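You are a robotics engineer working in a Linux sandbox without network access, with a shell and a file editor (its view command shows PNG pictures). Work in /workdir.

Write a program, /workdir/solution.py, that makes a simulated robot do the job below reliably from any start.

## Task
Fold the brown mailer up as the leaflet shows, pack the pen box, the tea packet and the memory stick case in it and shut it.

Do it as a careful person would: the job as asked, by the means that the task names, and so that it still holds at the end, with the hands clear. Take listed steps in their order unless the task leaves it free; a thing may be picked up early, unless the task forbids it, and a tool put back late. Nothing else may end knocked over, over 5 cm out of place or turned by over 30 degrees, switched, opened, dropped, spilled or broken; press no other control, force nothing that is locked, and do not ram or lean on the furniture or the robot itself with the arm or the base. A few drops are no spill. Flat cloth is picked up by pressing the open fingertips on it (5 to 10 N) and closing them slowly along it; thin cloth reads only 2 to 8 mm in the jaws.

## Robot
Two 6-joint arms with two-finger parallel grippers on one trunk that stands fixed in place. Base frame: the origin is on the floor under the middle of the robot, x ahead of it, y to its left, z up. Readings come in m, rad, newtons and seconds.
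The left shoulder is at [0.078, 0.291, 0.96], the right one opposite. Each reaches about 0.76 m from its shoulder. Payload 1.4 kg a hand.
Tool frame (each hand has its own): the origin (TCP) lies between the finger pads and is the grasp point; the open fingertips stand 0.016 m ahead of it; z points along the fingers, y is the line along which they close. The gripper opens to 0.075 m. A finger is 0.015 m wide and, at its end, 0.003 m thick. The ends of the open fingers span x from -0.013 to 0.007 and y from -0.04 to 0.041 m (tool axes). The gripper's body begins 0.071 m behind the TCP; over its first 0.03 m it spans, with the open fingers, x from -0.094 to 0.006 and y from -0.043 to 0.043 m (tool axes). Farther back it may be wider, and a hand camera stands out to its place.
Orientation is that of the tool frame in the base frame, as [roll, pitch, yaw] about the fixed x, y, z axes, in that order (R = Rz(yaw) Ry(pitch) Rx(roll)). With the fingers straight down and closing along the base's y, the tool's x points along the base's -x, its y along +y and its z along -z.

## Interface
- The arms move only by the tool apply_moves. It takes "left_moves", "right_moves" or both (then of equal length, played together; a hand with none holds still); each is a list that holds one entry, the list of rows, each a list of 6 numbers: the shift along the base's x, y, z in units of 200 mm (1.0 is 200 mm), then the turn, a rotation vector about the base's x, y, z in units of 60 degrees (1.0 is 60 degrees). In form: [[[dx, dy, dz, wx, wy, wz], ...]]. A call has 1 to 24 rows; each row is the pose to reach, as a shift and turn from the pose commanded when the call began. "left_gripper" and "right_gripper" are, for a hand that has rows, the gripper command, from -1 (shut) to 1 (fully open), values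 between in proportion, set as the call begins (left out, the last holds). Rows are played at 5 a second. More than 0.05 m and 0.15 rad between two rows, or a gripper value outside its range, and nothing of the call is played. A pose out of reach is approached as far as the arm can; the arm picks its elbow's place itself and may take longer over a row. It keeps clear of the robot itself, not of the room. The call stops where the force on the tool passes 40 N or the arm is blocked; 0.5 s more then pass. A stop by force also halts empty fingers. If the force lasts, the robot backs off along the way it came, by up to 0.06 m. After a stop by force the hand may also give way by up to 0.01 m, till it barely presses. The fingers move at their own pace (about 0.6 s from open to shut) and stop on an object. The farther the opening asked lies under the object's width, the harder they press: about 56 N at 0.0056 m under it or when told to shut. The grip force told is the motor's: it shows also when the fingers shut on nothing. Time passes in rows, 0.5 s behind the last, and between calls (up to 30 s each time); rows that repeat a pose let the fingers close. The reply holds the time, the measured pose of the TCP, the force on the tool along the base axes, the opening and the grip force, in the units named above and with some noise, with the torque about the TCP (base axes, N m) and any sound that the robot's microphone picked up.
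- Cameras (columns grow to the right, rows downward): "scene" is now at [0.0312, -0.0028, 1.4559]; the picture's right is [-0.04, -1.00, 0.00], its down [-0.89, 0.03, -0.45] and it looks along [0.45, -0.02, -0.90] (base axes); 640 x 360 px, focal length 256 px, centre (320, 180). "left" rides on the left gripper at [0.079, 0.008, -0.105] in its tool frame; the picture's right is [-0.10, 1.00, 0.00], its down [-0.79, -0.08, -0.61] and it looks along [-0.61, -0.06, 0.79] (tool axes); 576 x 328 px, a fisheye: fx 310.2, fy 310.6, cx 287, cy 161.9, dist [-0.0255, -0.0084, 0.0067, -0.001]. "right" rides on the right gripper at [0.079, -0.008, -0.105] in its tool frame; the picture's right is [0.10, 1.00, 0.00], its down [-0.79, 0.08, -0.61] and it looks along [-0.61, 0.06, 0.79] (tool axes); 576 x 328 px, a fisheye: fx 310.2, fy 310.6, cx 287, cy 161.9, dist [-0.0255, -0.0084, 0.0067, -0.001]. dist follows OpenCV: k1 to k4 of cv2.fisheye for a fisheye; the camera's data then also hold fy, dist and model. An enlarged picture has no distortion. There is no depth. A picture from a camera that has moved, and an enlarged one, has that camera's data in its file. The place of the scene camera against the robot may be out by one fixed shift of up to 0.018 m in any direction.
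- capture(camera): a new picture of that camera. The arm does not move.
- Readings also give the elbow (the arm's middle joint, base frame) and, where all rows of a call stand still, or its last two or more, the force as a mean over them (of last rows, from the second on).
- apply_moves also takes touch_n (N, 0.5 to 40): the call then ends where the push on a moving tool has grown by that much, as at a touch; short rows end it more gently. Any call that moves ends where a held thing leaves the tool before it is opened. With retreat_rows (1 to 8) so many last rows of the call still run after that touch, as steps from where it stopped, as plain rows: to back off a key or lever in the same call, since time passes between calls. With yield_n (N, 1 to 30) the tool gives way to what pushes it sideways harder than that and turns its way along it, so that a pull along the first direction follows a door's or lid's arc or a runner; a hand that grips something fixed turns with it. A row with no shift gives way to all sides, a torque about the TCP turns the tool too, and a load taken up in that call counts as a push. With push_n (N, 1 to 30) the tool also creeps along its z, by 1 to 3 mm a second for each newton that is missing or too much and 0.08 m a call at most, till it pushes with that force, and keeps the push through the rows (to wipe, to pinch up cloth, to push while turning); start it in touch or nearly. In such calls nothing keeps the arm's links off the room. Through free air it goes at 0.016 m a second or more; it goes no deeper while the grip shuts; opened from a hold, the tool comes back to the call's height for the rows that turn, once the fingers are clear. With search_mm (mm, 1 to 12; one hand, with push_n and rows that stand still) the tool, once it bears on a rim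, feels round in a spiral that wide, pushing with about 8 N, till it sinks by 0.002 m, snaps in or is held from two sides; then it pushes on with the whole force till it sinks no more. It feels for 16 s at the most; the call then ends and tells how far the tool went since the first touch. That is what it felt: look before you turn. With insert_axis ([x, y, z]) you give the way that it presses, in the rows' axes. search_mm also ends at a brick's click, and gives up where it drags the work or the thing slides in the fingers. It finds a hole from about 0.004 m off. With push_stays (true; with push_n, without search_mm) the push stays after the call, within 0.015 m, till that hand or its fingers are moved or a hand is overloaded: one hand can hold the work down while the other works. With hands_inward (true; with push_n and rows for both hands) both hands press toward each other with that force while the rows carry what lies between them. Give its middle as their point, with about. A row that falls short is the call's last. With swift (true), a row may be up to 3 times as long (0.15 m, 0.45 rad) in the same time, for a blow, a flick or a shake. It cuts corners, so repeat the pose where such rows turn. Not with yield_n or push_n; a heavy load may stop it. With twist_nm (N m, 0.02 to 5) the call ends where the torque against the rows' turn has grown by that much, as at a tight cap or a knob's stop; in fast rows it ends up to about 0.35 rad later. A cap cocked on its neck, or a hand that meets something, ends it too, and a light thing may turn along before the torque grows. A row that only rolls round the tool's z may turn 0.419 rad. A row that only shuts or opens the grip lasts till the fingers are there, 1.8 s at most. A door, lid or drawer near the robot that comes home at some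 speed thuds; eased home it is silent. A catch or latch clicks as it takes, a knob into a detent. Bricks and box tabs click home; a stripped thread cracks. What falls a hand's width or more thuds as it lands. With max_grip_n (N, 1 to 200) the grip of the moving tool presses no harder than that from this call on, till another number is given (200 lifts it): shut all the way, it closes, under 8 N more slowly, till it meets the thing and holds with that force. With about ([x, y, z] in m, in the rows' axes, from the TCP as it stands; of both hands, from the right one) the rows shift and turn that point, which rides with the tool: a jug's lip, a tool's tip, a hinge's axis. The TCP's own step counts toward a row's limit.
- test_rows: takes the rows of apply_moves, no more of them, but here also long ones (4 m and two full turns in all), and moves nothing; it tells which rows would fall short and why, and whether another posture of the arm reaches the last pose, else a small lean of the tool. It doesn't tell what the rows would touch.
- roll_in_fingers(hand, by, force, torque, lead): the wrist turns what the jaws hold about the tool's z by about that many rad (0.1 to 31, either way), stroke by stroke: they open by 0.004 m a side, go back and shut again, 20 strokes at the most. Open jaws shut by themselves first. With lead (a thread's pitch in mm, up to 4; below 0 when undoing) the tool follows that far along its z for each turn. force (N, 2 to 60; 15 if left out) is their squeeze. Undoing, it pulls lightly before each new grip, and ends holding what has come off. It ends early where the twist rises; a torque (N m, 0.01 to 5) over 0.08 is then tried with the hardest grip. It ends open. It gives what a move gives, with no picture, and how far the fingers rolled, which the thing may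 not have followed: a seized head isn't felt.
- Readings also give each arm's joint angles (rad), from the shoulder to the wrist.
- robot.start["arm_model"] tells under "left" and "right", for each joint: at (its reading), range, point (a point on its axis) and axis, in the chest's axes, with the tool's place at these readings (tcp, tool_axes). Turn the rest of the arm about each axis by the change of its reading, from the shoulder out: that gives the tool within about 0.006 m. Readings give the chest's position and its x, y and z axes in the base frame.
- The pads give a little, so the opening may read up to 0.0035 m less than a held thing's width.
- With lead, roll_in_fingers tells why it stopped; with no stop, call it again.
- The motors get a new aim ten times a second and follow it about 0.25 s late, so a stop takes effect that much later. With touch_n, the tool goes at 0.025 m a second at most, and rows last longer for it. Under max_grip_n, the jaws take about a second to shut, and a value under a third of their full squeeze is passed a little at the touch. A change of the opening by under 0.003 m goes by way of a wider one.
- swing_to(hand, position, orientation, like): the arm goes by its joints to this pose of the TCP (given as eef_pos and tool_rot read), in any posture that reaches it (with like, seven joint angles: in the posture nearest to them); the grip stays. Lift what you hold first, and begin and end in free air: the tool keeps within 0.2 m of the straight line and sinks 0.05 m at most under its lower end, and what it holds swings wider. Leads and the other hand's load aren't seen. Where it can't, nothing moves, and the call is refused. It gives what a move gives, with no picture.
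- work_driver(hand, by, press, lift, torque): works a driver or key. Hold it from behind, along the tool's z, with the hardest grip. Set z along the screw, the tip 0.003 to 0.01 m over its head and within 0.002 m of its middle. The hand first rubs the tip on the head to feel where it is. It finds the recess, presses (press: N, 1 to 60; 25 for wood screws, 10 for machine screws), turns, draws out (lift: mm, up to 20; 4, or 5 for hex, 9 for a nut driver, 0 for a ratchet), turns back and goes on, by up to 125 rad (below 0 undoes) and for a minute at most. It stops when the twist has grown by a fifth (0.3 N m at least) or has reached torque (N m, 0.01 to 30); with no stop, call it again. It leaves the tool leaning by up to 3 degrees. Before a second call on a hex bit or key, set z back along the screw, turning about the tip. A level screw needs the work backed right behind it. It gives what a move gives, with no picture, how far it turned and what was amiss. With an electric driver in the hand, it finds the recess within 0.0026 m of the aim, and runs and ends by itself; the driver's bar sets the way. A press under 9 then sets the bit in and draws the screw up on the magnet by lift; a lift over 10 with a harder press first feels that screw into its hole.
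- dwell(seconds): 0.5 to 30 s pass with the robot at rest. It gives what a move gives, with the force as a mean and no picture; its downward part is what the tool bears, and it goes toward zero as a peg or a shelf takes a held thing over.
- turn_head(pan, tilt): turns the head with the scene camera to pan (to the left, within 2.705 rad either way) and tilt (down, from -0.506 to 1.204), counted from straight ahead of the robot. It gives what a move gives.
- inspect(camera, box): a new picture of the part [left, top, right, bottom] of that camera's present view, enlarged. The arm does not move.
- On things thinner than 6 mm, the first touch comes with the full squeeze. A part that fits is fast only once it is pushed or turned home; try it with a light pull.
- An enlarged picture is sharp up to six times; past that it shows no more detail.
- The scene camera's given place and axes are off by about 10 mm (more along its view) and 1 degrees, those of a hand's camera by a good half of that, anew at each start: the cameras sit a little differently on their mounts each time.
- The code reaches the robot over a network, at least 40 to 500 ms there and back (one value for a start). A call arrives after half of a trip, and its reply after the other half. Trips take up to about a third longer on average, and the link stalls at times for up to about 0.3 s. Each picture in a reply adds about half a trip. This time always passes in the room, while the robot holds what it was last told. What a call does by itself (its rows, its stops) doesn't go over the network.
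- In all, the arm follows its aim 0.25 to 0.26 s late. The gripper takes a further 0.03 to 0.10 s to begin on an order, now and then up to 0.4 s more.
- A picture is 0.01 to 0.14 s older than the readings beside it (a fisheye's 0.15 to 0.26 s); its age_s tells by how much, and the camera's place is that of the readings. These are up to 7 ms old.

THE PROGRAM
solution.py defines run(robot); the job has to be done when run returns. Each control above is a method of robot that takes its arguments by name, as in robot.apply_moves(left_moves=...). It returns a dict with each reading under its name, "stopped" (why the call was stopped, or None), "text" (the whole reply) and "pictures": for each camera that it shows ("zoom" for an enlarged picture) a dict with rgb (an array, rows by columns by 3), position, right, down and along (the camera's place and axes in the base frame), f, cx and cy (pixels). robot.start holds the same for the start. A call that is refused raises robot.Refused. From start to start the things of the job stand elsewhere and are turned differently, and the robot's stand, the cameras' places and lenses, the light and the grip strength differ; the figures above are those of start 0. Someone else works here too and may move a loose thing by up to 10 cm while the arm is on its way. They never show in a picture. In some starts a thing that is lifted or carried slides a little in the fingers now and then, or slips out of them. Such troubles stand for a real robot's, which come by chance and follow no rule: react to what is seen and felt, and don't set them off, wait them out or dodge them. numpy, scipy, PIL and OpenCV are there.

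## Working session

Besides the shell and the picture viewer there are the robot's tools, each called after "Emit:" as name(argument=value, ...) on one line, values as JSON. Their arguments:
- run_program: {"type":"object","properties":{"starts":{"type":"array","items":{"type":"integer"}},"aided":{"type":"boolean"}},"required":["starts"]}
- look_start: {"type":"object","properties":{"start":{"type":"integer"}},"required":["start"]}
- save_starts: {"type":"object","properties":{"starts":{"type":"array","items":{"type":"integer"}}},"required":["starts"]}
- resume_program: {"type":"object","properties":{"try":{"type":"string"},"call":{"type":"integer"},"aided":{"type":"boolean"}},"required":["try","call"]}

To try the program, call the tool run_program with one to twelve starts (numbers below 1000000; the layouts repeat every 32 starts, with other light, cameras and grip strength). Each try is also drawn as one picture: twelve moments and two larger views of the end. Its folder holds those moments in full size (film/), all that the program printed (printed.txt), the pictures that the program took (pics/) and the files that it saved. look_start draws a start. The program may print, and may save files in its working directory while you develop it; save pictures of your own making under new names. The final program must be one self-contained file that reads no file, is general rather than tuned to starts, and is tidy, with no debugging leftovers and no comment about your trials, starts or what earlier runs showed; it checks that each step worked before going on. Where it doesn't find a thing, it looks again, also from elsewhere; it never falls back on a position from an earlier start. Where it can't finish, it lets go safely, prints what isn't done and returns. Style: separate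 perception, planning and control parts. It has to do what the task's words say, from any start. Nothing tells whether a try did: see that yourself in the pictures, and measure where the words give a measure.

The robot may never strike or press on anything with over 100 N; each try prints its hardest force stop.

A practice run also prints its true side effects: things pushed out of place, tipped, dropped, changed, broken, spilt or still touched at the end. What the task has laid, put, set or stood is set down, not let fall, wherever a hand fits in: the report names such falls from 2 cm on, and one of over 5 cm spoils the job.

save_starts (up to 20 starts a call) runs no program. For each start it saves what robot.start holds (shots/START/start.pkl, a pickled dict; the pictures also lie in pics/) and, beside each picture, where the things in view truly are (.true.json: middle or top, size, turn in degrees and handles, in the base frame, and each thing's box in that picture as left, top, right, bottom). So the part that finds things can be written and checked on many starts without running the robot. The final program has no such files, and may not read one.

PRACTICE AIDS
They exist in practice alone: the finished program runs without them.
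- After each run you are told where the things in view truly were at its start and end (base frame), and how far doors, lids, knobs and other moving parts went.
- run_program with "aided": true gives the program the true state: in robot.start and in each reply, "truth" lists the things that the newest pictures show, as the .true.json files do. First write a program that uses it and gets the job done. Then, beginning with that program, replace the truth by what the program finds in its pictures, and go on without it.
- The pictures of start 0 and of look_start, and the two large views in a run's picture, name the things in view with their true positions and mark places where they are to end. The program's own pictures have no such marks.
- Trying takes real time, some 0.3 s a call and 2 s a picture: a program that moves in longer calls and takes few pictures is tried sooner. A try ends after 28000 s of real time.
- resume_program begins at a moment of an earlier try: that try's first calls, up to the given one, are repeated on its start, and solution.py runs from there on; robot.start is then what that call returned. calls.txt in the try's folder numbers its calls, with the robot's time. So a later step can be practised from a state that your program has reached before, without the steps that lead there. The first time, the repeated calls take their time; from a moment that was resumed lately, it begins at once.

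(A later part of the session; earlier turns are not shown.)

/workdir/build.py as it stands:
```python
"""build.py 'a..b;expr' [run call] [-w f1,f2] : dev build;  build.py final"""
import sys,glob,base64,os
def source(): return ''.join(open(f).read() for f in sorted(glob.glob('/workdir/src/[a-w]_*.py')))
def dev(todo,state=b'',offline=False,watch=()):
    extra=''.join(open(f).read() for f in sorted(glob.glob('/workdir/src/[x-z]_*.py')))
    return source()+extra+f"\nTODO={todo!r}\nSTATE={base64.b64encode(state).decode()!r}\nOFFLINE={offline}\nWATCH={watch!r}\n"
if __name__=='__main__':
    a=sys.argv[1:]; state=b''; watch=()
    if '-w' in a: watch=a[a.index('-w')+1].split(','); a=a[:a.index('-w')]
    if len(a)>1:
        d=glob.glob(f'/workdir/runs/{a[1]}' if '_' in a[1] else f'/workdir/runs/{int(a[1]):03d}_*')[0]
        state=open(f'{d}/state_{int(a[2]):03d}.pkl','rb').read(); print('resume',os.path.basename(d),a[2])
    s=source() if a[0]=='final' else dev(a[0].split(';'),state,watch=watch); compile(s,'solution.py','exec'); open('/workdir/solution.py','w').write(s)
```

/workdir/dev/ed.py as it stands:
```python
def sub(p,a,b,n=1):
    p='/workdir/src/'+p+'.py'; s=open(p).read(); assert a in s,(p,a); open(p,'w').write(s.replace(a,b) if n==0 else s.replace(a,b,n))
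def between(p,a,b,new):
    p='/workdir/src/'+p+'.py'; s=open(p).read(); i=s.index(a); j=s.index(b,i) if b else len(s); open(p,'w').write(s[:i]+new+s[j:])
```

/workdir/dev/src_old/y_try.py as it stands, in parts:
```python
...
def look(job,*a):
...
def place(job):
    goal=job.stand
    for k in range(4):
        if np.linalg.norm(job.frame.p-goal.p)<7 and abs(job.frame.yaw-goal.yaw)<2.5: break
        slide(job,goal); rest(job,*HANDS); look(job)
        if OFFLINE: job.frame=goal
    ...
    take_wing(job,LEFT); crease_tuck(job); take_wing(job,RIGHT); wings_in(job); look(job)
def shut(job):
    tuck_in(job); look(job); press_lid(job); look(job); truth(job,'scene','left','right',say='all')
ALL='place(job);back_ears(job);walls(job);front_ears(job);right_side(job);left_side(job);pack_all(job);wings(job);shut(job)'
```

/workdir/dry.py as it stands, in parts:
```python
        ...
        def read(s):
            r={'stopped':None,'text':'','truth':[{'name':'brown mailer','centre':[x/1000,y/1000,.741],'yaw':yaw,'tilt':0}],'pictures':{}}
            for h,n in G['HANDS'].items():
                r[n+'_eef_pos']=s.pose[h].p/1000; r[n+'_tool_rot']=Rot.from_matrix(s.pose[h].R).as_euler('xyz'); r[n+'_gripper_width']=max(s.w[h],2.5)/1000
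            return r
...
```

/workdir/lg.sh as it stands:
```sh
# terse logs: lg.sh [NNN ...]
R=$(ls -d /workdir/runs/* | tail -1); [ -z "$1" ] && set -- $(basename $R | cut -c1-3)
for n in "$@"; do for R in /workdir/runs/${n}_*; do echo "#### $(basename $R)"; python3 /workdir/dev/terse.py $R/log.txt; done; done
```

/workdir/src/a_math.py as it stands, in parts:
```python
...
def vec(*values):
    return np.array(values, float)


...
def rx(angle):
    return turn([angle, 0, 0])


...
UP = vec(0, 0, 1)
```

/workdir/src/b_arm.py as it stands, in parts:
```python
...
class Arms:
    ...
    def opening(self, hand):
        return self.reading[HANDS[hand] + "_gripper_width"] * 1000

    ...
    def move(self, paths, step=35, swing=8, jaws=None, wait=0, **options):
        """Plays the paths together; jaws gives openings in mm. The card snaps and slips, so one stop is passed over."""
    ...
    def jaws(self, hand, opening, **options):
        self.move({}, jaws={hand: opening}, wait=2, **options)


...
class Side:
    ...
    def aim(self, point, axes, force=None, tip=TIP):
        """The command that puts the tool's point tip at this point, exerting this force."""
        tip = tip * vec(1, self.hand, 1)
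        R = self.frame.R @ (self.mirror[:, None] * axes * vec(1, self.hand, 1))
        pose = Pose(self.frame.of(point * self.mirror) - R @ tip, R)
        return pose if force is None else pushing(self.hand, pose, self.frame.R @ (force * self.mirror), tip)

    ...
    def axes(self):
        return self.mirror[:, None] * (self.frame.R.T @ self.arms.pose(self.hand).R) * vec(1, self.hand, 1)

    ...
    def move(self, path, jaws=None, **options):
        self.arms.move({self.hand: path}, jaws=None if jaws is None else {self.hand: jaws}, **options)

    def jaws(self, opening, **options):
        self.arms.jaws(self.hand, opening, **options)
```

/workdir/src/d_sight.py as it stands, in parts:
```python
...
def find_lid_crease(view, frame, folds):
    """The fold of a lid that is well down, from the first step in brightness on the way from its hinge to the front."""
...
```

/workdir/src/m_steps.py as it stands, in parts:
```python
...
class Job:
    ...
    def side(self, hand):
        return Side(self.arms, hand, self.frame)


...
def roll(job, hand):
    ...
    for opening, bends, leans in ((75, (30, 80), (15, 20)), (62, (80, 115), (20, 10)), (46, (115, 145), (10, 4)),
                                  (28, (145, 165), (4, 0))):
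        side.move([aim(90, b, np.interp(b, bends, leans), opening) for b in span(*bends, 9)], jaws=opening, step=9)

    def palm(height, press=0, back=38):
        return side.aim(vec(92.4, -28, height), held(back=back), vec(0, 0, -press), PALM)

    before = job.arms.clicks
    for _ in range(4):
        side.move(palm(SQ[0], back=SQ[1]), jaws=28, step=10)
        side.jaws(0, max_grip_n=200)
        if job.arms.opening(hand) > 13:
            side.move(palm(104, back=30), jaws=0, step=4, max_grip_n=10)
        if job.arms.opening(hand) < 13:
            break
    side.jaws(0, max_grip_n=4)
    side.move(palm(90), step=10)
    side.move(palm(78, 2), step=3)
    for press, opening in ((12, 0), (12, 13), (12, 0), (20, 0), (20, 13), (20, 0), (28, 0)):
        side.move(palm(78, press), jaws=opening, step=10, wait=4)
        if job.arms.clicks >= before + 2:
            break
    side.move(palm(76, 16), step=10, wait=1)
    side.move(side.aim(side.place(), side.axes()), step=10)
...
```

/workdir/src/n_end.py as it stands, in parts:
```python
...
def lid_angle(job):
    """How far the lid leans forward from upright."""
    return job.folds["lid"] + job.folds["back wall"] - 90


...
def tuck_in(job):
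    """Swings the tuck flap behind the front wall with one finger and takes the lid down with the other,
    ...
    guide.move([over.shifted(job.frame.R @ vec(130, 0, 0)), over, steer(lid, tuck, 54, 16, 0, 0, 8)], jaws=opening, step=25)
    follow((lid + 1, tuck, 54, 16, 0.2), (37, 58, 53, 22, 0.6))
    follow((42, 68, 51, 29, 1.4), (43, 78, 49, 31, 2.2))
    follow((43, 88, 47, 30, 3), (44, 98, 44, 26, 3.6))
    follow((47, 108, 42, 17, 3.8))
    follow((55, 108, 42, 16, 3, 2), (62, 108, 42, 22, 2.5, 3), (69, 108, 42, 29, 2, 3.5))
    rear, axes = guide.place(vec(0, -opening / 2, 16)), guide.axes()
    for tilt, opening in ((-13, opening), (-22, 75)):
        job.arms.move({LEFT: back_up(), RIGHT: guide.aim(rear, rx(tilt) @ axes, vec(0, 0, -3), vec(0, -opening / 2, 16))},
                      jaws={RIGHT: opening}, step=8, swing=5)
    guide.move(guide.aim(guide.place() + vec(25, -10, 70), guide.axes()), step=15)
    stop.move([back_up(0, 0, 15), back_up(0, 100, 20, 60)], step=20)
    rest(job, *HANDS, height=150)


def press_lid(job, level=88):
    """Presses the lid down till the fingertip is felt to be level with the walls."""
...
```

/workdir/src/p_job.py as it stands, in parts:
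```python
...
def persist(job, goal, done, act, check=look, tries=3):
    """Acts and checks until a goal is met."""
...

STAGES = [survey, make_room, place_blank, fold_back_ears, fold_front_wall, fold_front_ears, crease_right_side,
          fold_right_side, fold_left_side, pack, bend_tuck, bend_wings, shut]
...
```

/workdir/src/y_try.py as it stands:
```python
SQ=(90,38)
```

```bash
cd /workdir && cat > /tmp/e.py <<'EOF'
exec(open('dev/ed.py').read())
between('m_steps',"    for _ in range(4):\n        side.move(palm(SQ[0]","    side.jaws(0, max_grip_n=4)",'''    for _ in range(4):
        side.move(palm(88, back=34), jaws=28, step=10)
        side.move(side.aim(side.place(), side.axes(), 1.5 * UP), jaws=0, wait=2, max_grip_n=200)
        if job.arms.opening(hand) < 13:
            break
''')
between('p_job','def shut(job):','STAGES = [','''def shut(job):
    """The lid springs back to about 35 degrees unless the tuck flap is inside."""
    pressed = []

    def check(job):
        view = look(job, {"lid": 90, "tuck": 88}, {"lid": (24, 58), "tuck": (32, 64)})
        if job.folds["lid"] > 47:
            job.folds["lid"] = find_lid_crease(view, job.frame, job.folds)

    def act():
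        if job.folds["lid"] > 47:
            pressed.append(press_lid(job))
        else:
            tuck_in(job)

    persist(job, "shutting the lid", lambda: pressed and lid_angle(job) > 81, act, check, tries=6)


''')
sub('n_end',"rx(tilt) @ axes, vec(0, 0, -3), vec(0, -opening / 2, 16))","rx(tilt) @ axes, vec(0, 0, -5.5), vec(0, -opening / 2, 16))")
EOF
python3 /tmp/e.py && rm src/y_try.py && python3 build.py '..' && echo ok
```

```text
ok
```

Emit:
run_program(starts=[21,4,31,1,8,9], aided=true)

```text
start 21: the program ran to its end; ended at 290 s after 134 calls; force stops 0; side effects: none; picture: runs/078_start21/film.png
truly, at the start (base frame, m): brown mailer middle [0.467, 0.327, 0.741], turned -76.0 degrees; pen box middle [0.345, 0.013, 0.748], turned 104.0 degrees; brown mailer inside top [0.471, 0.328, 0.743], turned -76.0 degrees; tea packet middle [0.501, -0.125, 0.748], turned 71.0 degrees; memory stick case middle [0.631, -0.142, 0.748], turned 3.0 degrees; brown mailer front wall middle [0.381, 0.306, 0.741], turned to 0.0 degrees (shut 90.0, open 0.0); brown mailer right front ear middle [0.409, 0.193, 0.741], turned to -0.0 degrees (shut 90.0, open 0.0); brown mailer right outer wall middle [0.498, 0.199, 0.741], turned to -0.0 degrees (shut 90.0, open 0.0); brown mailer right wall top middle [0.508, 0.161, 0.741], turned to 0.0 degrees (shut 90.0, open 0.0); brown mailer left front ear middle [0.355, 0.42, 0.741], turned to -0.0 degrees (shut 90.0, open 0.0); brown mailer right inner wall middle [0.516, 0.124, 0.741], turned to 0.0 degrees (shut 90.0, open 0.0); brown mailer back wall middle [0.555, 0.348, 0.741], turned to -0.0 degrees (shut 90.0, open 0.0); brown mailer right back ear middle [0.58, 0.235, 0.741], turned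 to 0.0 degrees (shut 90.0, open 0.0); brown mailer left outer wall middle [0.437, 0.455, 0.741], turned to -0.0 degrees (shut 90.0, open 0.0); brown mailer left wall top middle [0.427, 0.493, 0.741], turned to 0.0 degrees (shut 90.0, open 0.0); brown mailer left back ear middle [0.526, 0.461, 0.741], turned to 0.0 degrees (shut 90.0, open 0.0)
truly, at the end (base frame, m): brown mailer middle [0.392, 0.037, 0.746], turned -92.0 degrees; pen box middle [0.547, -0.249, 0.748], turned 105.0 degrees; brown mailer inside top [0.396, 0.037, 0.747], turned -92.0 degrees; tea packet middle [0.468, -0.274, 0.748], turned 91.0 degrees; memory stick case middle [0.631, -0.142, 0.748], turned 3.0 degrees; brown mailer left inner wall middle [0.399, 0.245, 0.746], turned to 0.0 degrees (shut 90.0, open 0.0); brown mailer left wall top middle [0.398, 0.207, 0.746], turned to 0.2 degrees (shut 90.0, open 0.0); brown mailer left front ear middle [0.308, 0.156, 0.747], turned to 0.7 degrees (shut 90.0, open 0.0); brown mailer right inner wall middle [0.386, -0.172, 0.747], turned to -0.0 degrees (shut 90.0, open 0.0); brown mailer left outer wall middle [0.396, 0.168, 0.746], turned to 0.3 degrees (shut 90.0, open 0.0); brown mailer right wall top middle [0.387, -0.133, 0.746], turned to -0.1 degrees (shut 90.0, open 0.0); brown mailer right front ear middle [0.301, -0.077, 0.748], turned to 1.3 degrees (shut 90.0, open 0.0); brown mailer right outer wall middle [0.388, -0.094, 0.746], turned to 0.6 degrees (shut 90.0, open 0.0); brown mailer left back ear middle [0.482, 0.128, 0.766], turned to 86.5 degrees (shut 90.0, open 0.0); brown mailer front wall middle [0.303, 0.04, 0.747], turned to -8.6 degrees (shut 90.0, open 0.0)
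truly, parts that move: brown mailer front wall turns from 90 (shut) to 0 (open) degrees: 0 at the start, -27.2 to 0.1 on the way, -8.6 at the end; brown mailer right front ear turns from 90 (shut) to 0 (open) degrees: -0 at the start, -0 to 1.6 on the way, 1.3 at the end; brown mailer right outer wall turns from 90 (shut) to 0 (open) degrees: -0 at the start, -0.3 to 0.6 on the way, 0.6 at the end; brown mailer right wall top turns from 90 (shut) to 0 (open) degrees: 0 at the start, -0.2 to 0 on the way, -0.1 at the end; brown mailer left front ear turns from 90 (shut) to 0 (open) degrees: -0 at the start, -0 to 0.7 on the way, 0.7 at the end; brown mailer right inner wall turns from 90 (shut) to 0 (open) degrees: 0 at the start, 0 to 0.2 on the way, -0 at the end; brown mailer back wall turns from 90 (shut) to 0 (open) degrees: -0 at the start, -0 to 21.4 on the way, 5.9 at the end; brown mailer right back ear turns from 90 (shut) to 0 (open) degrees: 0 at the start, 0 to 163.5 on the way, 85.4 at the end
Stopped: folding the front wall: it did not hold. Not done: fold front wall, fold front ears, crease right side, fold right side, fold left side, pack, bend tuck, bend wings, shut

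start 4: the program ran to its end; ended at 783 s after 370 calls; force stops 0; side effects: none; picture: runs/078_start4/film.png
truly, at the start (base frame, m): brown mailer middle [0.412, 0.323, 0.741], turned -95.0 degrees; pen box middle [0.358, -0.22, 0.748], turned -166.0 degrees; brown mailer inside top [0.416, 0.322, 0.743], turned -95.0 degrees; tea packet middle [0.413, -0.085, 0.748], turned -91.0 degrees; memory stick case middle [0.608, -0.151, 0.748], turned -104.0 degrees; brown mailer right front ear middle [0.315, 0.214, 0.741], turned to -0.0 degrees (shut 90.0, open 0.0); brown mailer right outer wall middle [0.401, 0.192, 0.741], turned to -0.0 degrees (shut 90.0, open 0.0); brown mailer right wall top middle [0.398, 0.153, 0.741], turned to 0.0 degrees (shut 90.0, open 0.0); brown mailer front wall middle [0.324, 0.331, 0.741], turned to 0.0 degrees (shut 90.0, open 0.0); brown mailer right inner wall middle [0.394, 0.115, 0.741], turned to 0.0 degrees (shut 90.0, open 0.0); brown mailer right back ear middle [0.49, 0.199, 0.741], turned to 0.0 degrees (shut 90.0, open 0.0); brown mailer back wall middle [0.502, 0.315, 0.741], turned to -0.0 degrees (shut 90.0, open 0.0); brown mailer left front ear middle [0.335, 0.446, 0.741], turned to -0.0 degrees (shut 90.0, open 0.0); brown mailer right lid wing middle [0.579, 0.197, 0.741], turned to 0.0 degrees (shut 90.0, open 0.0); brown mailer left outer wall middle [0.424, 0.454, 0.741], turned to -0.0 degrees (shut 90.0, open 0.0); brown mailer lid middle [0.589, 0.307, 0.741], turned to -0.0 degrees (shut 90.0, open 0.0)
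truly, at the end (base frame, m): brown mailer middle [0.436, 0.028, 0.741], turned -98.0 degrees; pen box middle [0.427, 0.035, 0.751], turned -100.0 degrees; brown mailer inside top [0.44, 0.027, 0.743], turned -98.0 degrees; tea packet middle [0.42, 0.032, 0.767], turned -102.0 degrees; memory stick case middle [0.47, 0.032, 0.751], turned -98.0 degrees; brown mailer left front ear middle [0.42, 0.124, 0.775], turned to 89.5 degrees (shut 90.0, open 0.0); brown mailer left wall top middle [0.449, 0.12, 0.813], turned to 83.4 degrees (shut 90.0, open 0.0); brown mailer left outer wall middle [0.45, 0.123, 0.777], turned to 89.6 degrees (shut 90.0, open 0.0); brown mailer left inner wall middle [0.449, 0.116, 0.778], turned to 96.0 degrees (shut 90.0, open 0.0); brown mailer left lid wing middle [0.459, 0.11, 0.785], turned to 89.1 degrees (shut 90.0, open 0.0); brown mailer left back ear middle [0.483, 0.115, 0.778], turned to 89.9 degrees (shut 90.0, open 0.0); brown mailer right wall top middle [0.423, -0.064, 0.813], turned to 80.0 degrees (shut 90.0, open 0.0); brown mailer right front ear middle [0.394, -0.06, 0.775], turned to 89.5 degrees (shut 90.0, open 0.0); brown mailer right outer wall middle [0.423, -0.067, 0.777], turned to 89.7 degrees (shut 90.0, open 0.0); brown mailer front wall middle [0.383, 0.035, 0.777], turned to 91.0 degrees (shut 90.0, open 0.0); brown mailer right inner wall middle [0.424, -0.06, 0.779], turned to 99.3 degrees (shut 90.0, open 0.0)
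truly, parts that move: brown mailer right front ear turns from 90 (shut) to 0 (open) degrees: -0 at the start, -75.5 to 172 on the way, 89.5 at the end; brown mailer right outer wall turns from 90 (shut) to 0 (open) degrees: -0 at the start, -0.1 to 90.5 on the way, 89.7 at the end; brown mailer right wall top turns from 90 (shut) to 0 (open) degrees: 0 at the start, -0.2 to 82 on the way, 80 at the end; brown mailer front wall turns from 90 (shut) to 0 (open) degrees: 0 at the start, 0 to 160.7 on the way, 91 at the end; brown mailer right inner wall turns from 90 (shut) to 0 (open) degrees: 0 at the start, 0 to 111.1 on the way, 99.3 at the end; brown mailer right back ear turns from 90 (shut) to 0 (open) degrees: 0 at the start, 0 to 170.9 on the way, 89.7 at the end; brown mailer back wall turns from 90 (shut) to 0 (open) degrees: -0 at the start, -0 to 82.8 on the way, 82.6 at the end; brown mailer left front ear turns from 90 (shut) to 0 (open) degrees: -0 at the start, -75.5 to 172 on the way, 89.5 at the end

start 31: the program ran to its end; ended at 646 s after 293 calls; force stops 0; side effects: none; picture: runs/078_start31/film.png
truly, at the start (base frame, m): brown mailer middle [0.388, 0.276, 0.741], turned -99.0 degrees; pen box middle [0.354, -0.153, 0.748], turned 30.0 degrees; brown mailer inside top [0.392, 0.275, 0.743], turned -99.0 degrees; tea packet middle [0.603, -0.153, 0.748], turned 172.0 degrees; memory stick case middle [0.564, -0.033, 0.748], turned -86.0 degrees; brown mailer right outer wall middle [0.368, 0.146, 0.741], turned to -0.0 degrees (shut 90.0, open 0.0); brown mailer right front ear middle [0.283, 0.174, 0.741], turned to -0.0 degrees (shut 90.0, open 0.0); brown mailer right wall top middle [0.362, 0.107,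 0.741], turned to 0.0 degrees (shut 90.0, open 0.0); brown mailer front wall middle [0.3, 0.289, 0.741], turned to 0.0 degrees (shut 90.0, open 0.0); brown mailer right back ear middle [0.457, 0.147, 0.741], turned to 0.0 degrees (shut 90.0, open 0.0); brown mailer right inner wall middle [0.356, 0.07, 0.741], turned to 0.0 degrees (shut 90.0, open 0.0); brown mailer back wall middle [0.476, 0.262, 0.741], turned to -0.0 degrees (shut 90.0, open 0.0); brown mailer right lid wing middle [0.546, 0.139, 0.741], turned to 0.0 degrees (shut 90.0, open 0.0); brown mailer left front ear middle [0.319, 0.404, 0.741], turned to -0.0 degrees (shut 90.0, open 0.0); brown mailer left outer wall middle [0.408, 0.406, 0.741], turned to -0.0 degrees (shut 90.0, open 0.0); brown mailer lid middle [0.563, 0.249, 0.741], turned to -0.0 degrees (shut 90.0, open 0.0)
truly, at the end (base frame, m): brown mailer middle [0.323, 0.321, 0.795], turned -138.0 degrees; pen box middle [0.344, 0.295, 0.761], turned 43.0 degrees; brown mailer inside top [0.325, 0.319, 0.791], turned -138.0 degrees; tea packet middle [0.377, 0.276, 0.751], turned -137.0 degrees; memory stick case middle [0.357, 0.033, 0.748], turned -98.0 degrees; brown mailer front wall middle [0.343, 0.299, 0.852], turned to 90.8 degrees (shut 90.0, open 0.0); brown mailer left front ear middle [0.412, 0.36, 0.828], turned to 89.5 degrees (shut 90.0, open 0.0); brown mailer right front ear middle [0.275, 0.236, 0.828], turned to 89.5 degrees (shut 90.0, open 0.0); brown mailer left inner wall middle [0.414, 0.353, 0.799], turned to 94.4 degrees (shut 90.0, open 0.0); brown mailer left outer wall middle [0.418, 0.358, 0.799], turned to 89.6 degrees (shut 90.0, open 0.0); brown mailer right inner wall middle [0.281, 0.234, 0.799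], turned to 90.8 degrees (shut 90.0, open 0.0); brown mailer right outer wall middle [0.276, 0.23, 0.799], turned to 89.6 degrees (shut 90.0, open 0.0); brown mailer left wall top middle [0.44, 0.33, 0.803], turned to 85.0 degrees (shut 90.0, open 0.0); brown mailer left back ear middle [0.419, 0.353, 0.766], turned to 89.4 degrees (shut 90.0, open 0.0); brown mailer back wall middle [0.351, 0.289, 0.741], turned to 83.5 degrees (shut 90.0, open 0.0); brown mailer right wall top middle [0.302, 0.206, 0.803], turned to 88.6 degrees (shut 90.0, open 0.0)
truly, parts that move: brown mailer right outer wall turns from 90 (shut) to 0 (open) degrees: -0 at the start, -0.1 to 90.5 on the way, 89.6 at the end; brown mailer right front ear turns from 90 (shut) to 0 (open) degrees: -0 at the start, -75.7 to 172 on the way, 89.5 at the end; brown mailer right wall top turns from 90 (shut) to 0 (open) degrees: 0 at the start, -0.2 to 99.2 on the way, 88.6 at the end; brown mailer front wall turns from 90 (shut) to 0 (open) degrees: 0 at the start, 0 to 160.8 on the way, 90.8 at the end; brown mailer right back ear turns from 90 (shut) to 0 (open) degrees: 0 at the start, 0 to 165 on the way, 89.6 at the end; brown mailer right inner wall turns from 90 (shut) to 0 (open) degrees: 0 at the start, 0 to 110.1 on the way, 90.8 at the end; brown mailer back wall turns from 90 (shut) to 0 (open) degrees: -0 at the start, -0 to 87.1 on the way, 83.5 at the end; brown mailer right lid wing turns from 90 (shut) to 0 (open) degrees: 0 at the start, -9.8 to 1.6 on the way, 0.2 at the end
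Stopped: the mailer does not look as it should. Not done: pack, bend tuck, bend wings, shut

start 1: the program ran to its end; ended at 448 s after 201 calls; force stops 0; side effects: none; picture: runs/078_start1/film.png
truly, at the start (base frame, m): brown mailer middle [0.323, 0.083, 0.741], turned -93.0 degrees; pen box middle [0.316, -0.385, 0.748], turned -179.0 degrees; brown mailer inside top [0.327, 0.083, 0.743], turned -93.0 degrees; tea packet middle [0.38, -0.25, 0.748], turned -90.0 degrees; memory stick case middle [0.522, -0.243, 0.748], turned 29.0 degrees; brown mailer front wall middle [0.234, 0.087, 0.741], turned to 0.0 degrees (shut 90.0, open 0.0); brown mailer right front ear middle [0.23, -0.029, 0.741], turned to -0.0 degrees (shut 90.0, open 0.0); brown mailer right outer wall middle [0.318, -0.048, 0.741], turned to -0.0 degrees (shut 90.0, open 0.0); brown mailer right wall top middle [0.316, -0.087, 0.741], turned to 0.0 degrees (shut 90.0, open 0.0); brown mailer right back ear middle [0.406, -0.037, 0.741], turned to 0.0 degrees (shut 90.0, open 0.0); brown mailer back wall middle [0.413, 0.079, 0.741], turned to -0.0 degrees (shut 90.0, open 0.0); brown mailer right inner wall middle [0.314, -0.125, 0.741], turned to 0.0 degrees (shut 90.0, open 0.0); brown mailer left front ear middle [0.241, 0.203, 0.741], turned to -0.0 degrees (shut 90.0, open 0.0); brown mailer left outer wall middle [0.329, 0.215, 0.741], turned to -0.0 degrees (shut 90.0, open 0.0); brown mailer left back ear middle [0.417, 0.196, 0.741], turned to 0.0 degrees (shut 90.0, open 0.0); brown mailer left wall top middle [0.331, 0.253, 0.741], turned to 0.0 degrees (shut 90.0, open 0.0)
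truly, at the end (base frame, m): brown mailer middle [0.333, 0.149, 0.774], turned -95.0 degrees; pen box middle [0.316, -0.385, 0.748], turned -179.0 degrees; brown mailer inside top [0.337, 0.148, 0.773], turned -95.0 degrees; tea packet middle [0.305, -0.27, 0.748], turned -91.0 degrees; memory stick case middle [0.522, -0.243, 0.748], turned 29.0 degrees; brown mailer left inner wall middle [0.352, 0.356, 0.775], turned to -0.0 degrees (shut 90.0, open 0.0); brown mailer left wall top middle [0.348, 0.318, 0.774], turned to 0.3 degrees (shut 90.0, open 0.0); brown mailer left front ear middle [0.333, 0.242, 0.828], turned to 88.5 degrees (shut 90.0, open 0.0); brown mailer left outer wall middle [0.345, 0.28, 0.774], turned to 0.2 degrees (shut 90.0, open 0.0); red t-shirt middle [0.43, 0.578, 0.77]; brown mailer front wall middle [0.303, 0.151, 0.838], turned to 76.4 degrees (shut 90.0, open 0.0); brown mailer left back ear middle [0.418, 0.235, 0.766], turned to 85.6 degrees (shut 90.0, open 0.0); brown mailer left lid wing middle [0.509, 0.244, 0.742], turned to 0.2 degrees (shut 90.0, open 0.0); brown mailer back wall middle [0.411, 0.142, 0.742], turned to 36.8 degrees (shut 90.0, open 0.0); brown mailer right front ear middle [0.316, 0.057, 0.828], turned to 89.1 degrees (shut 90.0, open 0.0); brown mailer right inner wall middle [0.367, 0.037, 0.833], turned to 64.5 degrees (shut 90.0, open 0.0)
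truly, parts that move: brown mailer front wall turns from 90 (shut) to 0 (open) degrees: 0 at the start, 0 to 154.2 on the way, 76.4 at the end; brown mailer right front ear turns from 90 (shut) to 0 (open) degrees: -0 at the start, -52.4 to 172 on the way, 89.1 at the end; brown mailer right outer wall turns from 90 (shut) to 0 (open) degrees: -0 at the start, -0 to 90.6 on the way, 51.5 at the end; brown mailer right wall top turns from 90 (shut) to 0 (open) degrees: 0 at the start, -0.2 to 81.3 on the way, 43.9 at the end; brown mailer right back ear turns from 90 (shut) to 0 (open) degrees: 0 at the start, 0 to 161.2 on the way, 88.5 at the end; brown mailer back wall turns from 90 (shut) to 0 (open) degrees: -0 at the start, -0.2 to 85.5 on the way, 36.8 at the end; brown mailer right inner wall turns from 90 (shut) to 0 (open) degrees: 0 at the start, 0 to 110.6 on the way, 64.5 at the end; brown mailer left front ear turns from 90 (shut) to 0 (open) degrees: -0 at the start, -52.4 to 172 on the way, 88.5 at the end
Stopped: the mailer does not look as it should. Not done: fold right side, fold left side, pack, bend tuck, bend wings, shut

start 8: the program ran to its end; ended at 256 s after 117 calls; force stops 0; side effects: none; picture: runs/078_start8/film.png
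truly, at the start (base frame, m): brown mailer middle [0.448, 0.187, 0.741], turned -122.0 degrees; pen box middle [0.441, -0.287, 0.748], turned 172.0 degrees; brown mailer inside top [0.451, 0.184, 0.743], turned -122.0 degrees; tea packet middle [0.48, -0.15, 0.748], turned -90.0 degrees; memory stick case middle [0.649, -0.281, 0.748], turned -174.0 degrees; brown mailer right front ear middle [0.311, 0.135, 0.741], turned to -0.0 degrees (shut 90.0, open 0.0); brown mailer right outer wall middle [0.378, 0.075, 0.741], turned to -0.0 degrees (shut 90.0, open 0.0); brown mailer right wall top middle [0.357, 0.043, 0.741], turned to 0.0 degrees (shut 90.0, open 0.0); brown mailer right inner wall middle [0.336, 0.01, 0.741], turned to 0.0 degrees (shut 90.0, open 0.0); brown mailer right back ear middle [0.46, 0.041, 0.741], turned to 0.0 degrees (shut 90.0, open 0.0); brown mailer front wall middle [0.373, 0.234, 0.741], turned to 0.0 degrees (shut 90.0, open 0.0); brown mailer back wall middle [0.524, 0.139, 0.741], turned to -0.0 degrees (shut 90.0, open 0.0); brown mailer right lid wing middle [0.538, -0.002, 0.741], turned to 0.0 degrees (shut 90.0, open 0.0); brown mailer left front ear middle [0.436, 0.332, 0.741], turned to -0.0 degrees (shut 90.0, open 0.0); brown mailer lid middle [0.598, 0.092, 0.741], turned to -0.0 degrees (shut 90.0, open 0.0); brown mailer left outer wall middle [0.518, 0.298, 0.741], turned to -0.0 degrees (shut 90.0, open 0.0)
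truly, at the end (base frame, m): brown mailer middle [0.394, 0.026, 0.747], turned -92.0 degrees; pen box middle [0.441, -0.287, 0.748], turned 172.0 degrees; brown mailer inside top [0.398, 0.026, 0.748], turned -92.0 degrees; tea packet middle [0.492, -0.206, 0.748], turned -88.0 degrees; memory stick case middle [0.649, -0.281, 0.748], turned -174.0 degrees; brown mailer left inner wall middle [0.401, 0.234, 0.748], turned to -0.0 degrees (shut 90.0, open 0.0); brown mailer left wall top middle [0.4, 0.196, 0.748], turned to 0.2 degrees (shut 90.0, open 0.0); brown mailer right inner wall middle [0.386, -0.183, 0.748], turned to 0.1 degrees (shut 90.0, open 0.0); brown mailer left front ear middle [0.31, 0.145, 0.753], turned to 0.5 degrees (shut 90.0, open 0.0); brown mailer left outer wall middle [0.398, 0.157, 0.747], turned to 0.3 degrees (shut 90.0, open 0.0); brown mailer right wall top middle [0.388, -0.145, 0.747], turned to -0.0 degrees (shut 90.0, open 0.0); brown mailer right front ear middle [0.302, -0.088, 0.753], turned to 1.3 degrees (shut 90.0, open 0.0); brown mailer right outer wall middle [0.389, -0.106, 0.747], turned to 0.2 degrees (shut 90.0, open 0.0); red t-shirt middle [0.53, 0.678, 0.77]; brown mailer left back ear middle [0.485, 0.117, 0.766], turned to 85.9 degrees (shut 90.0, open 0.0); brown mailer front wall middle [0.305, 0.029, 0.752], turned to -6.5 degrees (shut 90.0, open 0.0)
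truly, parts that move: brown mailer right front ear turns from 90 (shut) to 0 (open) degrees: -0 at the start, -0 to 2.2 on the way, 1.3 at the end; brown mailer right outer wall turns from 90 (shut) to 0 (open) degrees: -0 at the start, -0.2 to 0.7 on the way, 0.2 at the end; brown mailer right wall top turns from 90 (shut) to 0 (open) degrees: 0 at the start, -0.2 to 0.1 on the way, -0 at the end; brown mailer right inner wall turns from 90 (shut) to 0 (open) degrees: 0 at the start, 0 to 0.2 on the way, 0.1 at the end; brown mailer right back ear turns from 90 (shut) to 0 (open) degrees: 0 at the start, 0 to 165.3 on the way, 91.1 at the end; brown mailer front wall turns from 90 (shut) to 0 (open) degrees: 0 at the start, -27.1 to 14.5 on the way, -6.5 at the end; brown mailer back wall turns from 90 (shut) to 0 (open) degrees: -0 at the start, -0 to 21.4 on the way, 6 at the end; brown mailer right lid wing turns from 90 (shut) to 0 (open) degrees: 0 at the start, 0 to 0 on the way, 0 at the end
Stopped: folding the front wall: it did not hold. Not done: fold front wall, fold front ears, crease right side, fold right side, fold left side, pack, bend tuck, bend wings, shut

start 9: the program ran to its end; ended at 683 s after 310 calls; force stops 0; side effects: none; picture: runs/078_start9/film.png
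truly, at the start (base frame, m): brown mailer middle [0.386, 0.118, 0.741], turned -95.0 degrees; pen box middle [0.492, -0.293, 0.748], turned -81.0 degrees; brown mailer inside top [0.39, 0.118, 0.743], turned -95.0 degrees; tea packet middle [0.329, -0.28, 0.748], turned 95.0 degrees; memory stick case middle [0.601, -0.323, 0.748], turned 50.0 degrees; brown mailer right front ear middle [0.288, 0.01, 0.741], turned to -0.0 degrees (shut 90.0, open 0.0); brown mailer front wall middle [0.297, 0.126, 0.741], turned to 0.0 degrees (shut 90.0, open 0.0); brown mailer right inner wall middle [0.368, -0.089, 0.741], turned to 0.0 degrees (shut 90.0, open 0.0); brown mailer right outer wall middle [0.375, -0.013, 0.741], turned to -0.0 degrees (shut 90.0, open 0.0); brown mailer right wall top middle [0.372, -0.051, 0.741], turned to 0.0 degrees (shut 90.0, open 0.0); brown mailer right back ear middle [0.464, -0.005, 0.741], turned to 0.0 degrees (shut 90.0, open 0.0); brown mailer left front ear middle [0.308, 0.242, 0.741], turned to -0.0 degrees (shut 90.0, open 0.0); brown mailer back wall middle [0.475, 0.111, 0.741], turned to -0.0 degrees (shut 90.0, open 0.0); brown mailer left outer wall middle [0.397, 0.249, 0.741], turned to -0.0 degrees (shut 90.0, open 0.0); brown mailer left wall top middle [0.4, 0.288, 0.741], turned to 0.0 degrees (shut 90.0, open 0.0); brown mailer left back ear middle [0.483, 0.227, 0.741], turned to 0.0 degrees (shut 90.0, open 0.0)
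truly, at the end (base frame, m): brown mailer middle [0.439, 0.024, 0.741], turned -95.0 degrees; pen box middle [0.428, 0.031, 0.751], turned -96.0 degrees; brown mailer inside top [0.443, 0.024, 0.743], turned -95.0 degrees; tea packet middle [0.436, 0.028, 0.767], turned 87.0 degrees; red t-shirt middle [0.48, 0.628, 0.77]; brown mailer left front ear middle [0.417, 0.119, 0.776], turned to 89.5 degrees (shut 90.0, open 0.0); brown mailer left wall top middle [0.446, 0.117, 0.813], turned to 81.0 degrees (shut 90.0, open 0.0); brown mailer left outer wall middle [0.447, 0.12, 0.777], turned to 89.7 degrees (shut 90.0, open 0.0); brown mailer left inner wall middle [0.446, 0.113, 0.779], turned to 98.3 degrees (shut 90.0, open 0.0); brown mailer left lid wing middle [0.457, 0.108, 0.785], turned to 89.2 degrees (shut 90.0, open 0.0); brown mailer left back ear middle [0.481, 0.114, 0.778], turned to 89.5 degrees (shut 90.0, open 0.0); brown mailer right wall top middle [0.432, -0.068, 0.813], turned to 87.3 degrees (shut 90.0, open 0.0); brown mailer right front ear middle [0.402, -0.066, 0.776], turned to 89.5 degrees (shut 90.0, open 0.0); brown mailer right outer wall middle [0.432, -0.072, 0.777], turned to 89.6 degrees (shut 90.0, open 0.0); brown mailer right inner wall middle [0.432, -0.064, 0.778], turned to 92.1 degrees (shut 90.0, open 0.0); brown mailer right lid wing middle [0.443, -0.061, 0.785], turned to 89.2 degrees (shut 90.0, open 0.0)
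truly, parts that move: brown mailer right front ear turns from 90 (shut) to 0 (open) degrees: -0 at the start, -76.4 to 172 on the way, 89.5 at the end; brown mailer front wall turns from 90 (shut) to 0 (open) degrees: 0 at the start, 0 to 161 on the way, 90.2 at the end; brown mailer right inner wall turns from 90 (shut) to 0 (open) degrees: 0 at the start, 0 to 109.9 on the way, 92.1 at the end; brown mailer right outer wall turns from 90 (shut) to 0 (open) degrees: -0 at the start, -0 to 90.5 on the way, 89.6 at the end; brown mailer right wall top turns from 90 (shut) to 0 (open) degrees: 0 at the start, -0.1 to 98.1 on the way, 87.3 at the end; brown mailer right back ear turns from 90 (shut) to 0 (open) degrees: 0 at the start, 0 to 162.5 on the way, 89.7 at the end; brown mailer left front ear turns from 90 (shut) to 0 (open) degrees: -0 at the start, -76.4 to 172 on the way, 89.5 at the end; brown mailer back wall turns from 90 (shut) to 0 (open) degrees: -0 at the start, -0.3 to 86.6 on the way, 83.2 at the end
```

```bash
cd /workdir && sh lg.sh 078
```

```text
#### 078_start1
M[-2.1 0.6] [0. 0.] [sur:11] t? [mroo:22] M[-4.3 0. ] [ 1.5 -3.9] [pbla:42] Rbe88 Lbe89/90 [fbear:74] FW23/24 FW86/86 [ffwal:100] Rfe101/97 Lfe97/95 [ffear:128] Row46/45 [crsid:144] BW85/85 BW85/85 Row74 BW90/37 (196 q0.44 e27,-30  @333,149,-95 T36) Row75 BW91/37 (197 q0.49 e28,-29  @333,149,-95 T36)
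  HITCH 197 the mailer does not look as it should
Stopped: the mailer does not look as it should. Not done: fold right side, fold left side, pack, bend tuck, bend wings, shut
END FW=76 Row=52 Rwt=44 Rbe=88 BW=37 Riw=64 Lfe=88 Low=0 Lbe=86 Lwt=0 Liw=-0 Lw=0 lid=-1 Rw=1 tuck=-0 p[533 30 8] t[420 9 8] m[374 222 8]
#### 078_start21
M[-3.7 8.5] [0. 0.] [sur:11] p?
24 things t@501,-125 e-9,11,5
[mroo:34] M[-2.6 0.3] [ 0.1 -5.4] [pbla:60] Rbe90 Lbe93/94 [fbear:91] FW-3/-6 (104 q0.99 e-2,1  @397,40,-90 T2) FW-2/-7 (117 q0.97 e-3,1  @395,38,-91 T4) FW-1/-9 (130 q0.97 e-3,0  @392,37,-92 T4)
Stopped: folding the front wall: it did not hold. Not done: fold front wall, fold front ears, crease right side, fold right side, fold left side, pack
END FW=-9 Rfe=1 Row=1 Rwt=-0 Lfe=1 Riw=-0 BW=6 Rbe=85 Low=0 Lwt=0 Lbe=86 Liw=0 Lw=0 Rw=0 lid=-0 p[280 165 8] t[308 87 8] m[171 245 8]
#### 078_start31
M[-1.7 -0.9] [0. 0.] [sur:11] [mroo:33] M[-2.8 -2.6] [ 0.8 -4.3] [pbla:59] Rbe103 Lbe93/94 [fbear:91] FW20/24 (104 q0.97 e-3,-2  @394,45,-91 T2) FW88/89 (117 q0.98 e-4,-3  @391,47,-91 T1) [ffwal:117] Rfe101/96 (131 q0.99 e-4,-3  @387,43,-93 T1) Lfe94/95 [ffear:145] Row47/45 [crsid:161] BW87/87 BW87/87 click*2 Row89 BW84 [frsid:207] Low48 click*2 Low89/90 BW83 [flsid:241] p? off2/0 t? m?  (288 q0.09 e-56,-253  @323,321,-138 T83)  (289 q0.31 e8,-108  @323,321,-138 T83)
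  HITCH 289 the mailer does not look as it should
Stopped: the mailer does not look as it should. Not done: pack, bend tuck, bend wings, shut
END FW=91 BW=84 Rw=0 lid=0 Lw=0 tuck=1 p[ 2 33 21] t[-10 70 11] m[167 237 8]
#### 078_start4
M[-3.2 3.9] [0. 0.] [sur:11]
13 things p@358,-220 e-33,0,0
p? [mroo:37] M[-5.1 0.7] [ 1.7 -6. ] [pbla:69] Rbe101 Lbe93/94 [fbear:100] FW16/21 (113 q0.98 e-5,0  @395,46,-90 T3) FW88/89 (126 q0.99 e-6,1  @392,47,-90 T1) [ffwal:126] Rfe99/96 Lfe94/94 [ffear:154] Row48/45 [crsid:170] BW76/77 BW82/82 BW81/82 BW81/82 BW81/82 BW81/82 click*2 Row89/90 BW82 [frsid:228] Low49 click*2 Low89/90 BW83 [flsid:263] off-14/-16 t?
295 things m@608,-151 e-7,1,-8
[pac:306] lid0 tuck42 [btuc:329] lid34 tuck43/41 Lw87/87 Rw91/87 [bwin:348] lid55 tuck66/98 lid56 tuck67 [shu:370]
END FW=91 BW=83 Rw=89 lid=98 Lw=89 tuck=82 p[ -6 -10 11] t[ -2 -16 27] m[-9 33 11]
#### 078_start8
M[-1. 6.4] [0. 0.]
11 things p@441,-287 e-11,10,0 t@480,-150 e-8,9,0 m@649,-281 e-11,4,0
[sur:11]
13 things t@480,-150 e-14,7,2
22 things p@441,-287 e-11,10,0 t@492,-206 e-10,9,-2 m@649,-281 e-11,4,0
[mroo:22] M[-1.6 0.9] [-1.1 -5.7] [pbla:42] Rbe91 Lbe92/94 [fbear:74] FW3/-8 (87 q0.97 e-2,1  @397,34,-92 T4) FW12/2 (100 q0.92 e-3,1  @395,30,-92 T5) FW9/-6 (113 q0.89 e-3,1  @394,26,-92 T6)
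Stopped: folding the front wall: it did not hold. Not done: fold front wall, fold front ears, crease right side, fold right side, fold left side, pack
END Rfe=1 Row=0 Rwt=-0 Riw=0 Rbe=91 FW=-6 BW=6 Rw=0 Lfe=0 lid=-0 Low=0 Lwt=0 Liw=-0 Lbe=86 tuck=-0 Lw=0 p[311 58 8] t[228 106 8] m[298 266 8]
#### 078_start9
M[-3.7 3.9] [0. 0.] [sur:11] [mroo:11] M[-3.2 -0.6] [ 0.7 -4.5] [pbla:31] Rbe89 Lbe93/94 [fbear:62] FW22/23 FW89/89 [ffwal:88] Rfe98/96 Lfe95/95 [ffear:116] Row46/45 [crsid:132] BW86/86 BW86/86 click*2 Row89 BW83 [frsid:178] Low49 click*2 Low89/90 BW83 [flsid:212] off8/7 t? [pac:255] lid1 tuck47 [btuc:269] lid35 tuck49 Lw87/87 Rw95/87 [bwin:288] lid54 tuck63 lid56 tuck64 [shu:310]
END FW=90 BW=83 Lw=89 Rw=89 lid=98 tuck=81 p[ -6 -12 11] t[-4 -3 27] m[ 3 32 11]
```

```bash
cd /workdir && awk '$1>=91 && $1<=105' runs/078_start21/moves.txt | cut -c1-210; echo; awk '$1>=74 && $1<=101' runs/078_start8/moves.txt | cut -c1-210; echo; awk '$1>=62 && $1<=76' runs/078_start9/moves.txt | cut -c1-210
```

```text
91 look q0.96 Lbe 93/94 e-3,0,-0.2  @397,42,-89
92 pin:3 r[ 45 -81  18] F[-0.8 -0.  -1.8] w0.0 R2  @397,42,-89
93 pin:4 r[ 54 -89   3] F[ -1.8   0.3 -22.1] w0.0 R24  @397,42,-89
94 crease_front_wall:4 l[94 77 24] F[-0.3  0.2 -0.8] w44.7 R5  @397,42,-89
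95 crease_front_wall:4 l[93 77 24] F[-0.2  0.3 -0.9] w2.1 R2 Lbe=87 @397,42,-89
96 crease_front_wall:7 l[ 90   5 124] F[ 0.6 -0.3  0.1] w2.1 R2 FW=-6 Rfe=1 BW=17 @363,38,-90 T38
97 crease_front_wall:8 l[91 44 80] F[-0.   2.7 -2.6] w2.1 R6 FW=-23 BW=11 @375,38,-90 T15
98 unpin:3 r[  79 -135   11] F[0.8 0.6 1. ] w0.0 R2 FW=-7 BW=8 @378,38,-90 T19
99 crease_front_wall:10 l[93 78 24] F[-0.1 -0.1 -0.7] w2.1 R6 BW=3 @397,40,-90 T3
100 let_go:3 l[93 79 25] F[-0.  -0.  -0.3] w2.1 R1  @397,40,-90 T3
101 let_go:4 l[93 79 25] F[-0.  -0.  -0.3] w30.1 R1  @397,40,-90 T2
102 let_go:5 l[98 70 79] F[ 0.2 -0.1  1.4] w30.1 R3  @397,40,-90 T2
103 rest:6 r[ 468 -141  175] F[ 0.5 -0.2 -0.5] w0.0 R2 l[ 389 -127  171] F[ 0.1 -0.2  2.1] w30.1 R1  @397,40,-90 T2
104 look q0.99 FW -3/-6 e-2,1,-0.2  @397,40,-90 T2
105 pin:3 r[ 44 -79  18] F[-0.8 -0.1 -1.6] w0.0 R2 Rbe=85 @397,40,-90 T2

74 look q0.98 Lbe 92/94 e-2,1,-0.9  @397,39,-91
75 pin:3 r[ 45 -80  18] F[-0.9 -0.1 -1.6] w0.0 R1  @397,39,-91
76 pin:4 r[ 55 -88   3] F[ -2.2   0.2 -22.9] w0.0 R25  @397,39,-91
77 crease_front_wall:4 l[93 76 24] F[-0.2  0.3 -0.7] w44.5 R5  @397,39,-91
78 crease_front_wall:4 l[95 78 24] F[-0.5  0.1 -0.8] w1.8 R3 Lbe=87 @397,39,-91
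79 crease_front_wall:7 l[ 91   6 123] F[ 0.1 -0.8  0.3] w1.8 R3 Rfe=1 FW=-7 BW=18 Lbe=84 @363,36,-91 T37
80 crease_front_wall:8 l[93 43 80] F[-0.5  3.1 -3. ] w1.8 R5 FW=-27 BW=12 @374,36,-91 T14
81 unpin:3 r[  79 -133   11] F[1.  0.8 1.9] w0.0 R2 FW=-8 BW=9 @377,36,-92 T17
82 crease_front_wall:10 l[92 78 24] F[-0.1  0.  -0.6] w1.8 R6 BW=4 Lbe=86 @396,34,-92 T4
83 let_go:3 l[91 78 24] F[ 0.1  0.  -0. ] w1.8 R4  @397,34,-92 T4
84 let_go:4 l[92 78 24] F[ 0.   0.  -0.1] w29.9 R1  @397,34,-92 T4
85 let_go:5 l[97 69 78] F[ 0.3 -0.   1.7] w29.9 R1  @397,34,-92 T4
86 rest:6 r[ 473 -121  174] F[0.2 0.2 0. ] w0.0 R3 l[ 384 -147  170] F[ 0.2 -0.3  2.6] w29.9 R2  @397,34,-92 T4
87 look q0.97 FW 3/-8 e-2,1,-0.4  @397,34,-92 T4
88 pin:3 r[ 44 -81  17] F[-0.5 -0.1 -1.2] w0.0 R2  @397,34,-92 T4
89 pin:4 r[ 53 -87   3] F[ -1.7   0.2 -22.2] w0.0 R25 FW=-0 @397,34,-92
90 crease_front_wall:4 l[94 79 26] F[-0.5  0.1 -1.5] w45.1 R2  @397,34,-92
91 crease_front_wall:4 l[95 79 25] F[-0.5  0.1 -1.1] w2.2 R3  @397,34,-92
92 crease_front_wall:7 l[ 96  11 126] F[-0.3 -4.9  2.1] w2.2 R3 FW=14 BW=18 Lbe=85 @375,37,-90 T41
93 crease_front_wall:8 l[97 52 80] F[-0.8 -0.1 -0.2] w2.2 R2 FW=6 BW=12 @387,35,-91 T20
94 unpin:3 r[ 54 -94  40] F[0.7 0.1 2. ] w0.0 R2 FW=5 @386,35,-91 T19
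95 crease_front_wall:10 l[93 78 25] F[-0.3  0.2 -1.1] w2.2 R6 FW=2 BW=5 Lbe=86 @395,30,-92 T1
96 let_go:3 l[93 78 26] F[-0.1 -0.  -0.2] w2.2 R1  @395,30,-92 T1
97 let_go:4 l[93 78 26] F[-0.1 -0.  -0.1] w30.2 R1  @395,30,-92 T5
98 let_go:5 l[98 70 79] F[ 0.2 -0.3  1.9] w30.2 R1  @395,30,-92 T5
99 rest:6 r[ 468 -116  173] F[ 0.4 -0.   0.6] w0.0 R3 l[ 387 -149  171] F[ 0.3 -0.3  2.2] w30.2 R2  @395,30,-92 T5
100 look q0.92 FW 12/2 e-3,1,-0.6  @395,30,-92 T5
101 pin:3 r[ 43 -80  18] F[-0.5 -0.1 -1.4] w0.0 R1  @395,30,-92 T4

62 look q0.97 Lbe 93/94 e-3,-1,0.9  @396,42,-91
63 pin:3 r[ 45 -80  17] F[-0.5 -0.2 -1. ] w0.1 R1  @396,42,-91
64 pin:4 r[ 56 -90   3] F[ -2.    0.3 -22.5] w0.1 R23  @396,42,-91
65 crease_front_wall:4 l[95 78 25] F[-0.6  0.3 -1.2] w44.9 R1  @396,42,-91
66 crease_front_wall:4 l[93 78 25] F[-0.2  0.3 -1.1] w2.1 R2 Lbe=88 @396,42,-91
67 crease_front_wall:7 l[ 93   9 120] F[ 1.8 -8.   5.9] w2.1 R3 FW=51 Row=2 BW=4 @375,42,-91 T51
68 crease_front_wall:8 l[94 55 82] F[-0.3 -0.4 -0.2] w2.1 R4 FW=26 BW=2 @390,42,-91 T26
69 unpin:3 r[ 56 -92  40] F[0.8 0.3 1.5] w0.1 R2 Row=0 @387,44,-93 T26
70 crease_front_wall:10 l[92 78 25] F[-0.1  0.2 -1. ] w2.0 R3 FW=23 BW=0 @391,43,-94
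71 let_go:3 l[92 78 27] F[-0.1  0.1 -0.6] w2.0 R2  @392,43,-94
72 let_go:4 l[92 78 27] F[-0.1  0.1 -0.6] w30.2 R1  @392,43,-94
73 let_go:5 l[98 68 80] F[ 0.2 -0.   1.5] w30.2 R2  @392,43,-94
74 rest:6 r[ 469 -135  173] F[0.3 0.2 1.1] w0.1 R4 l[ 388 -133  172] F[0.  0.1 1.7] w30.2 R2  @392,43,-94
75 look q0.99 FW 22/23 e-3,-1,1.2  @392,43,-94
76 pin:3 l[21 32 19] F[-1.2  0.2 -1.7] w0.1 R0  @392,43,-94
```

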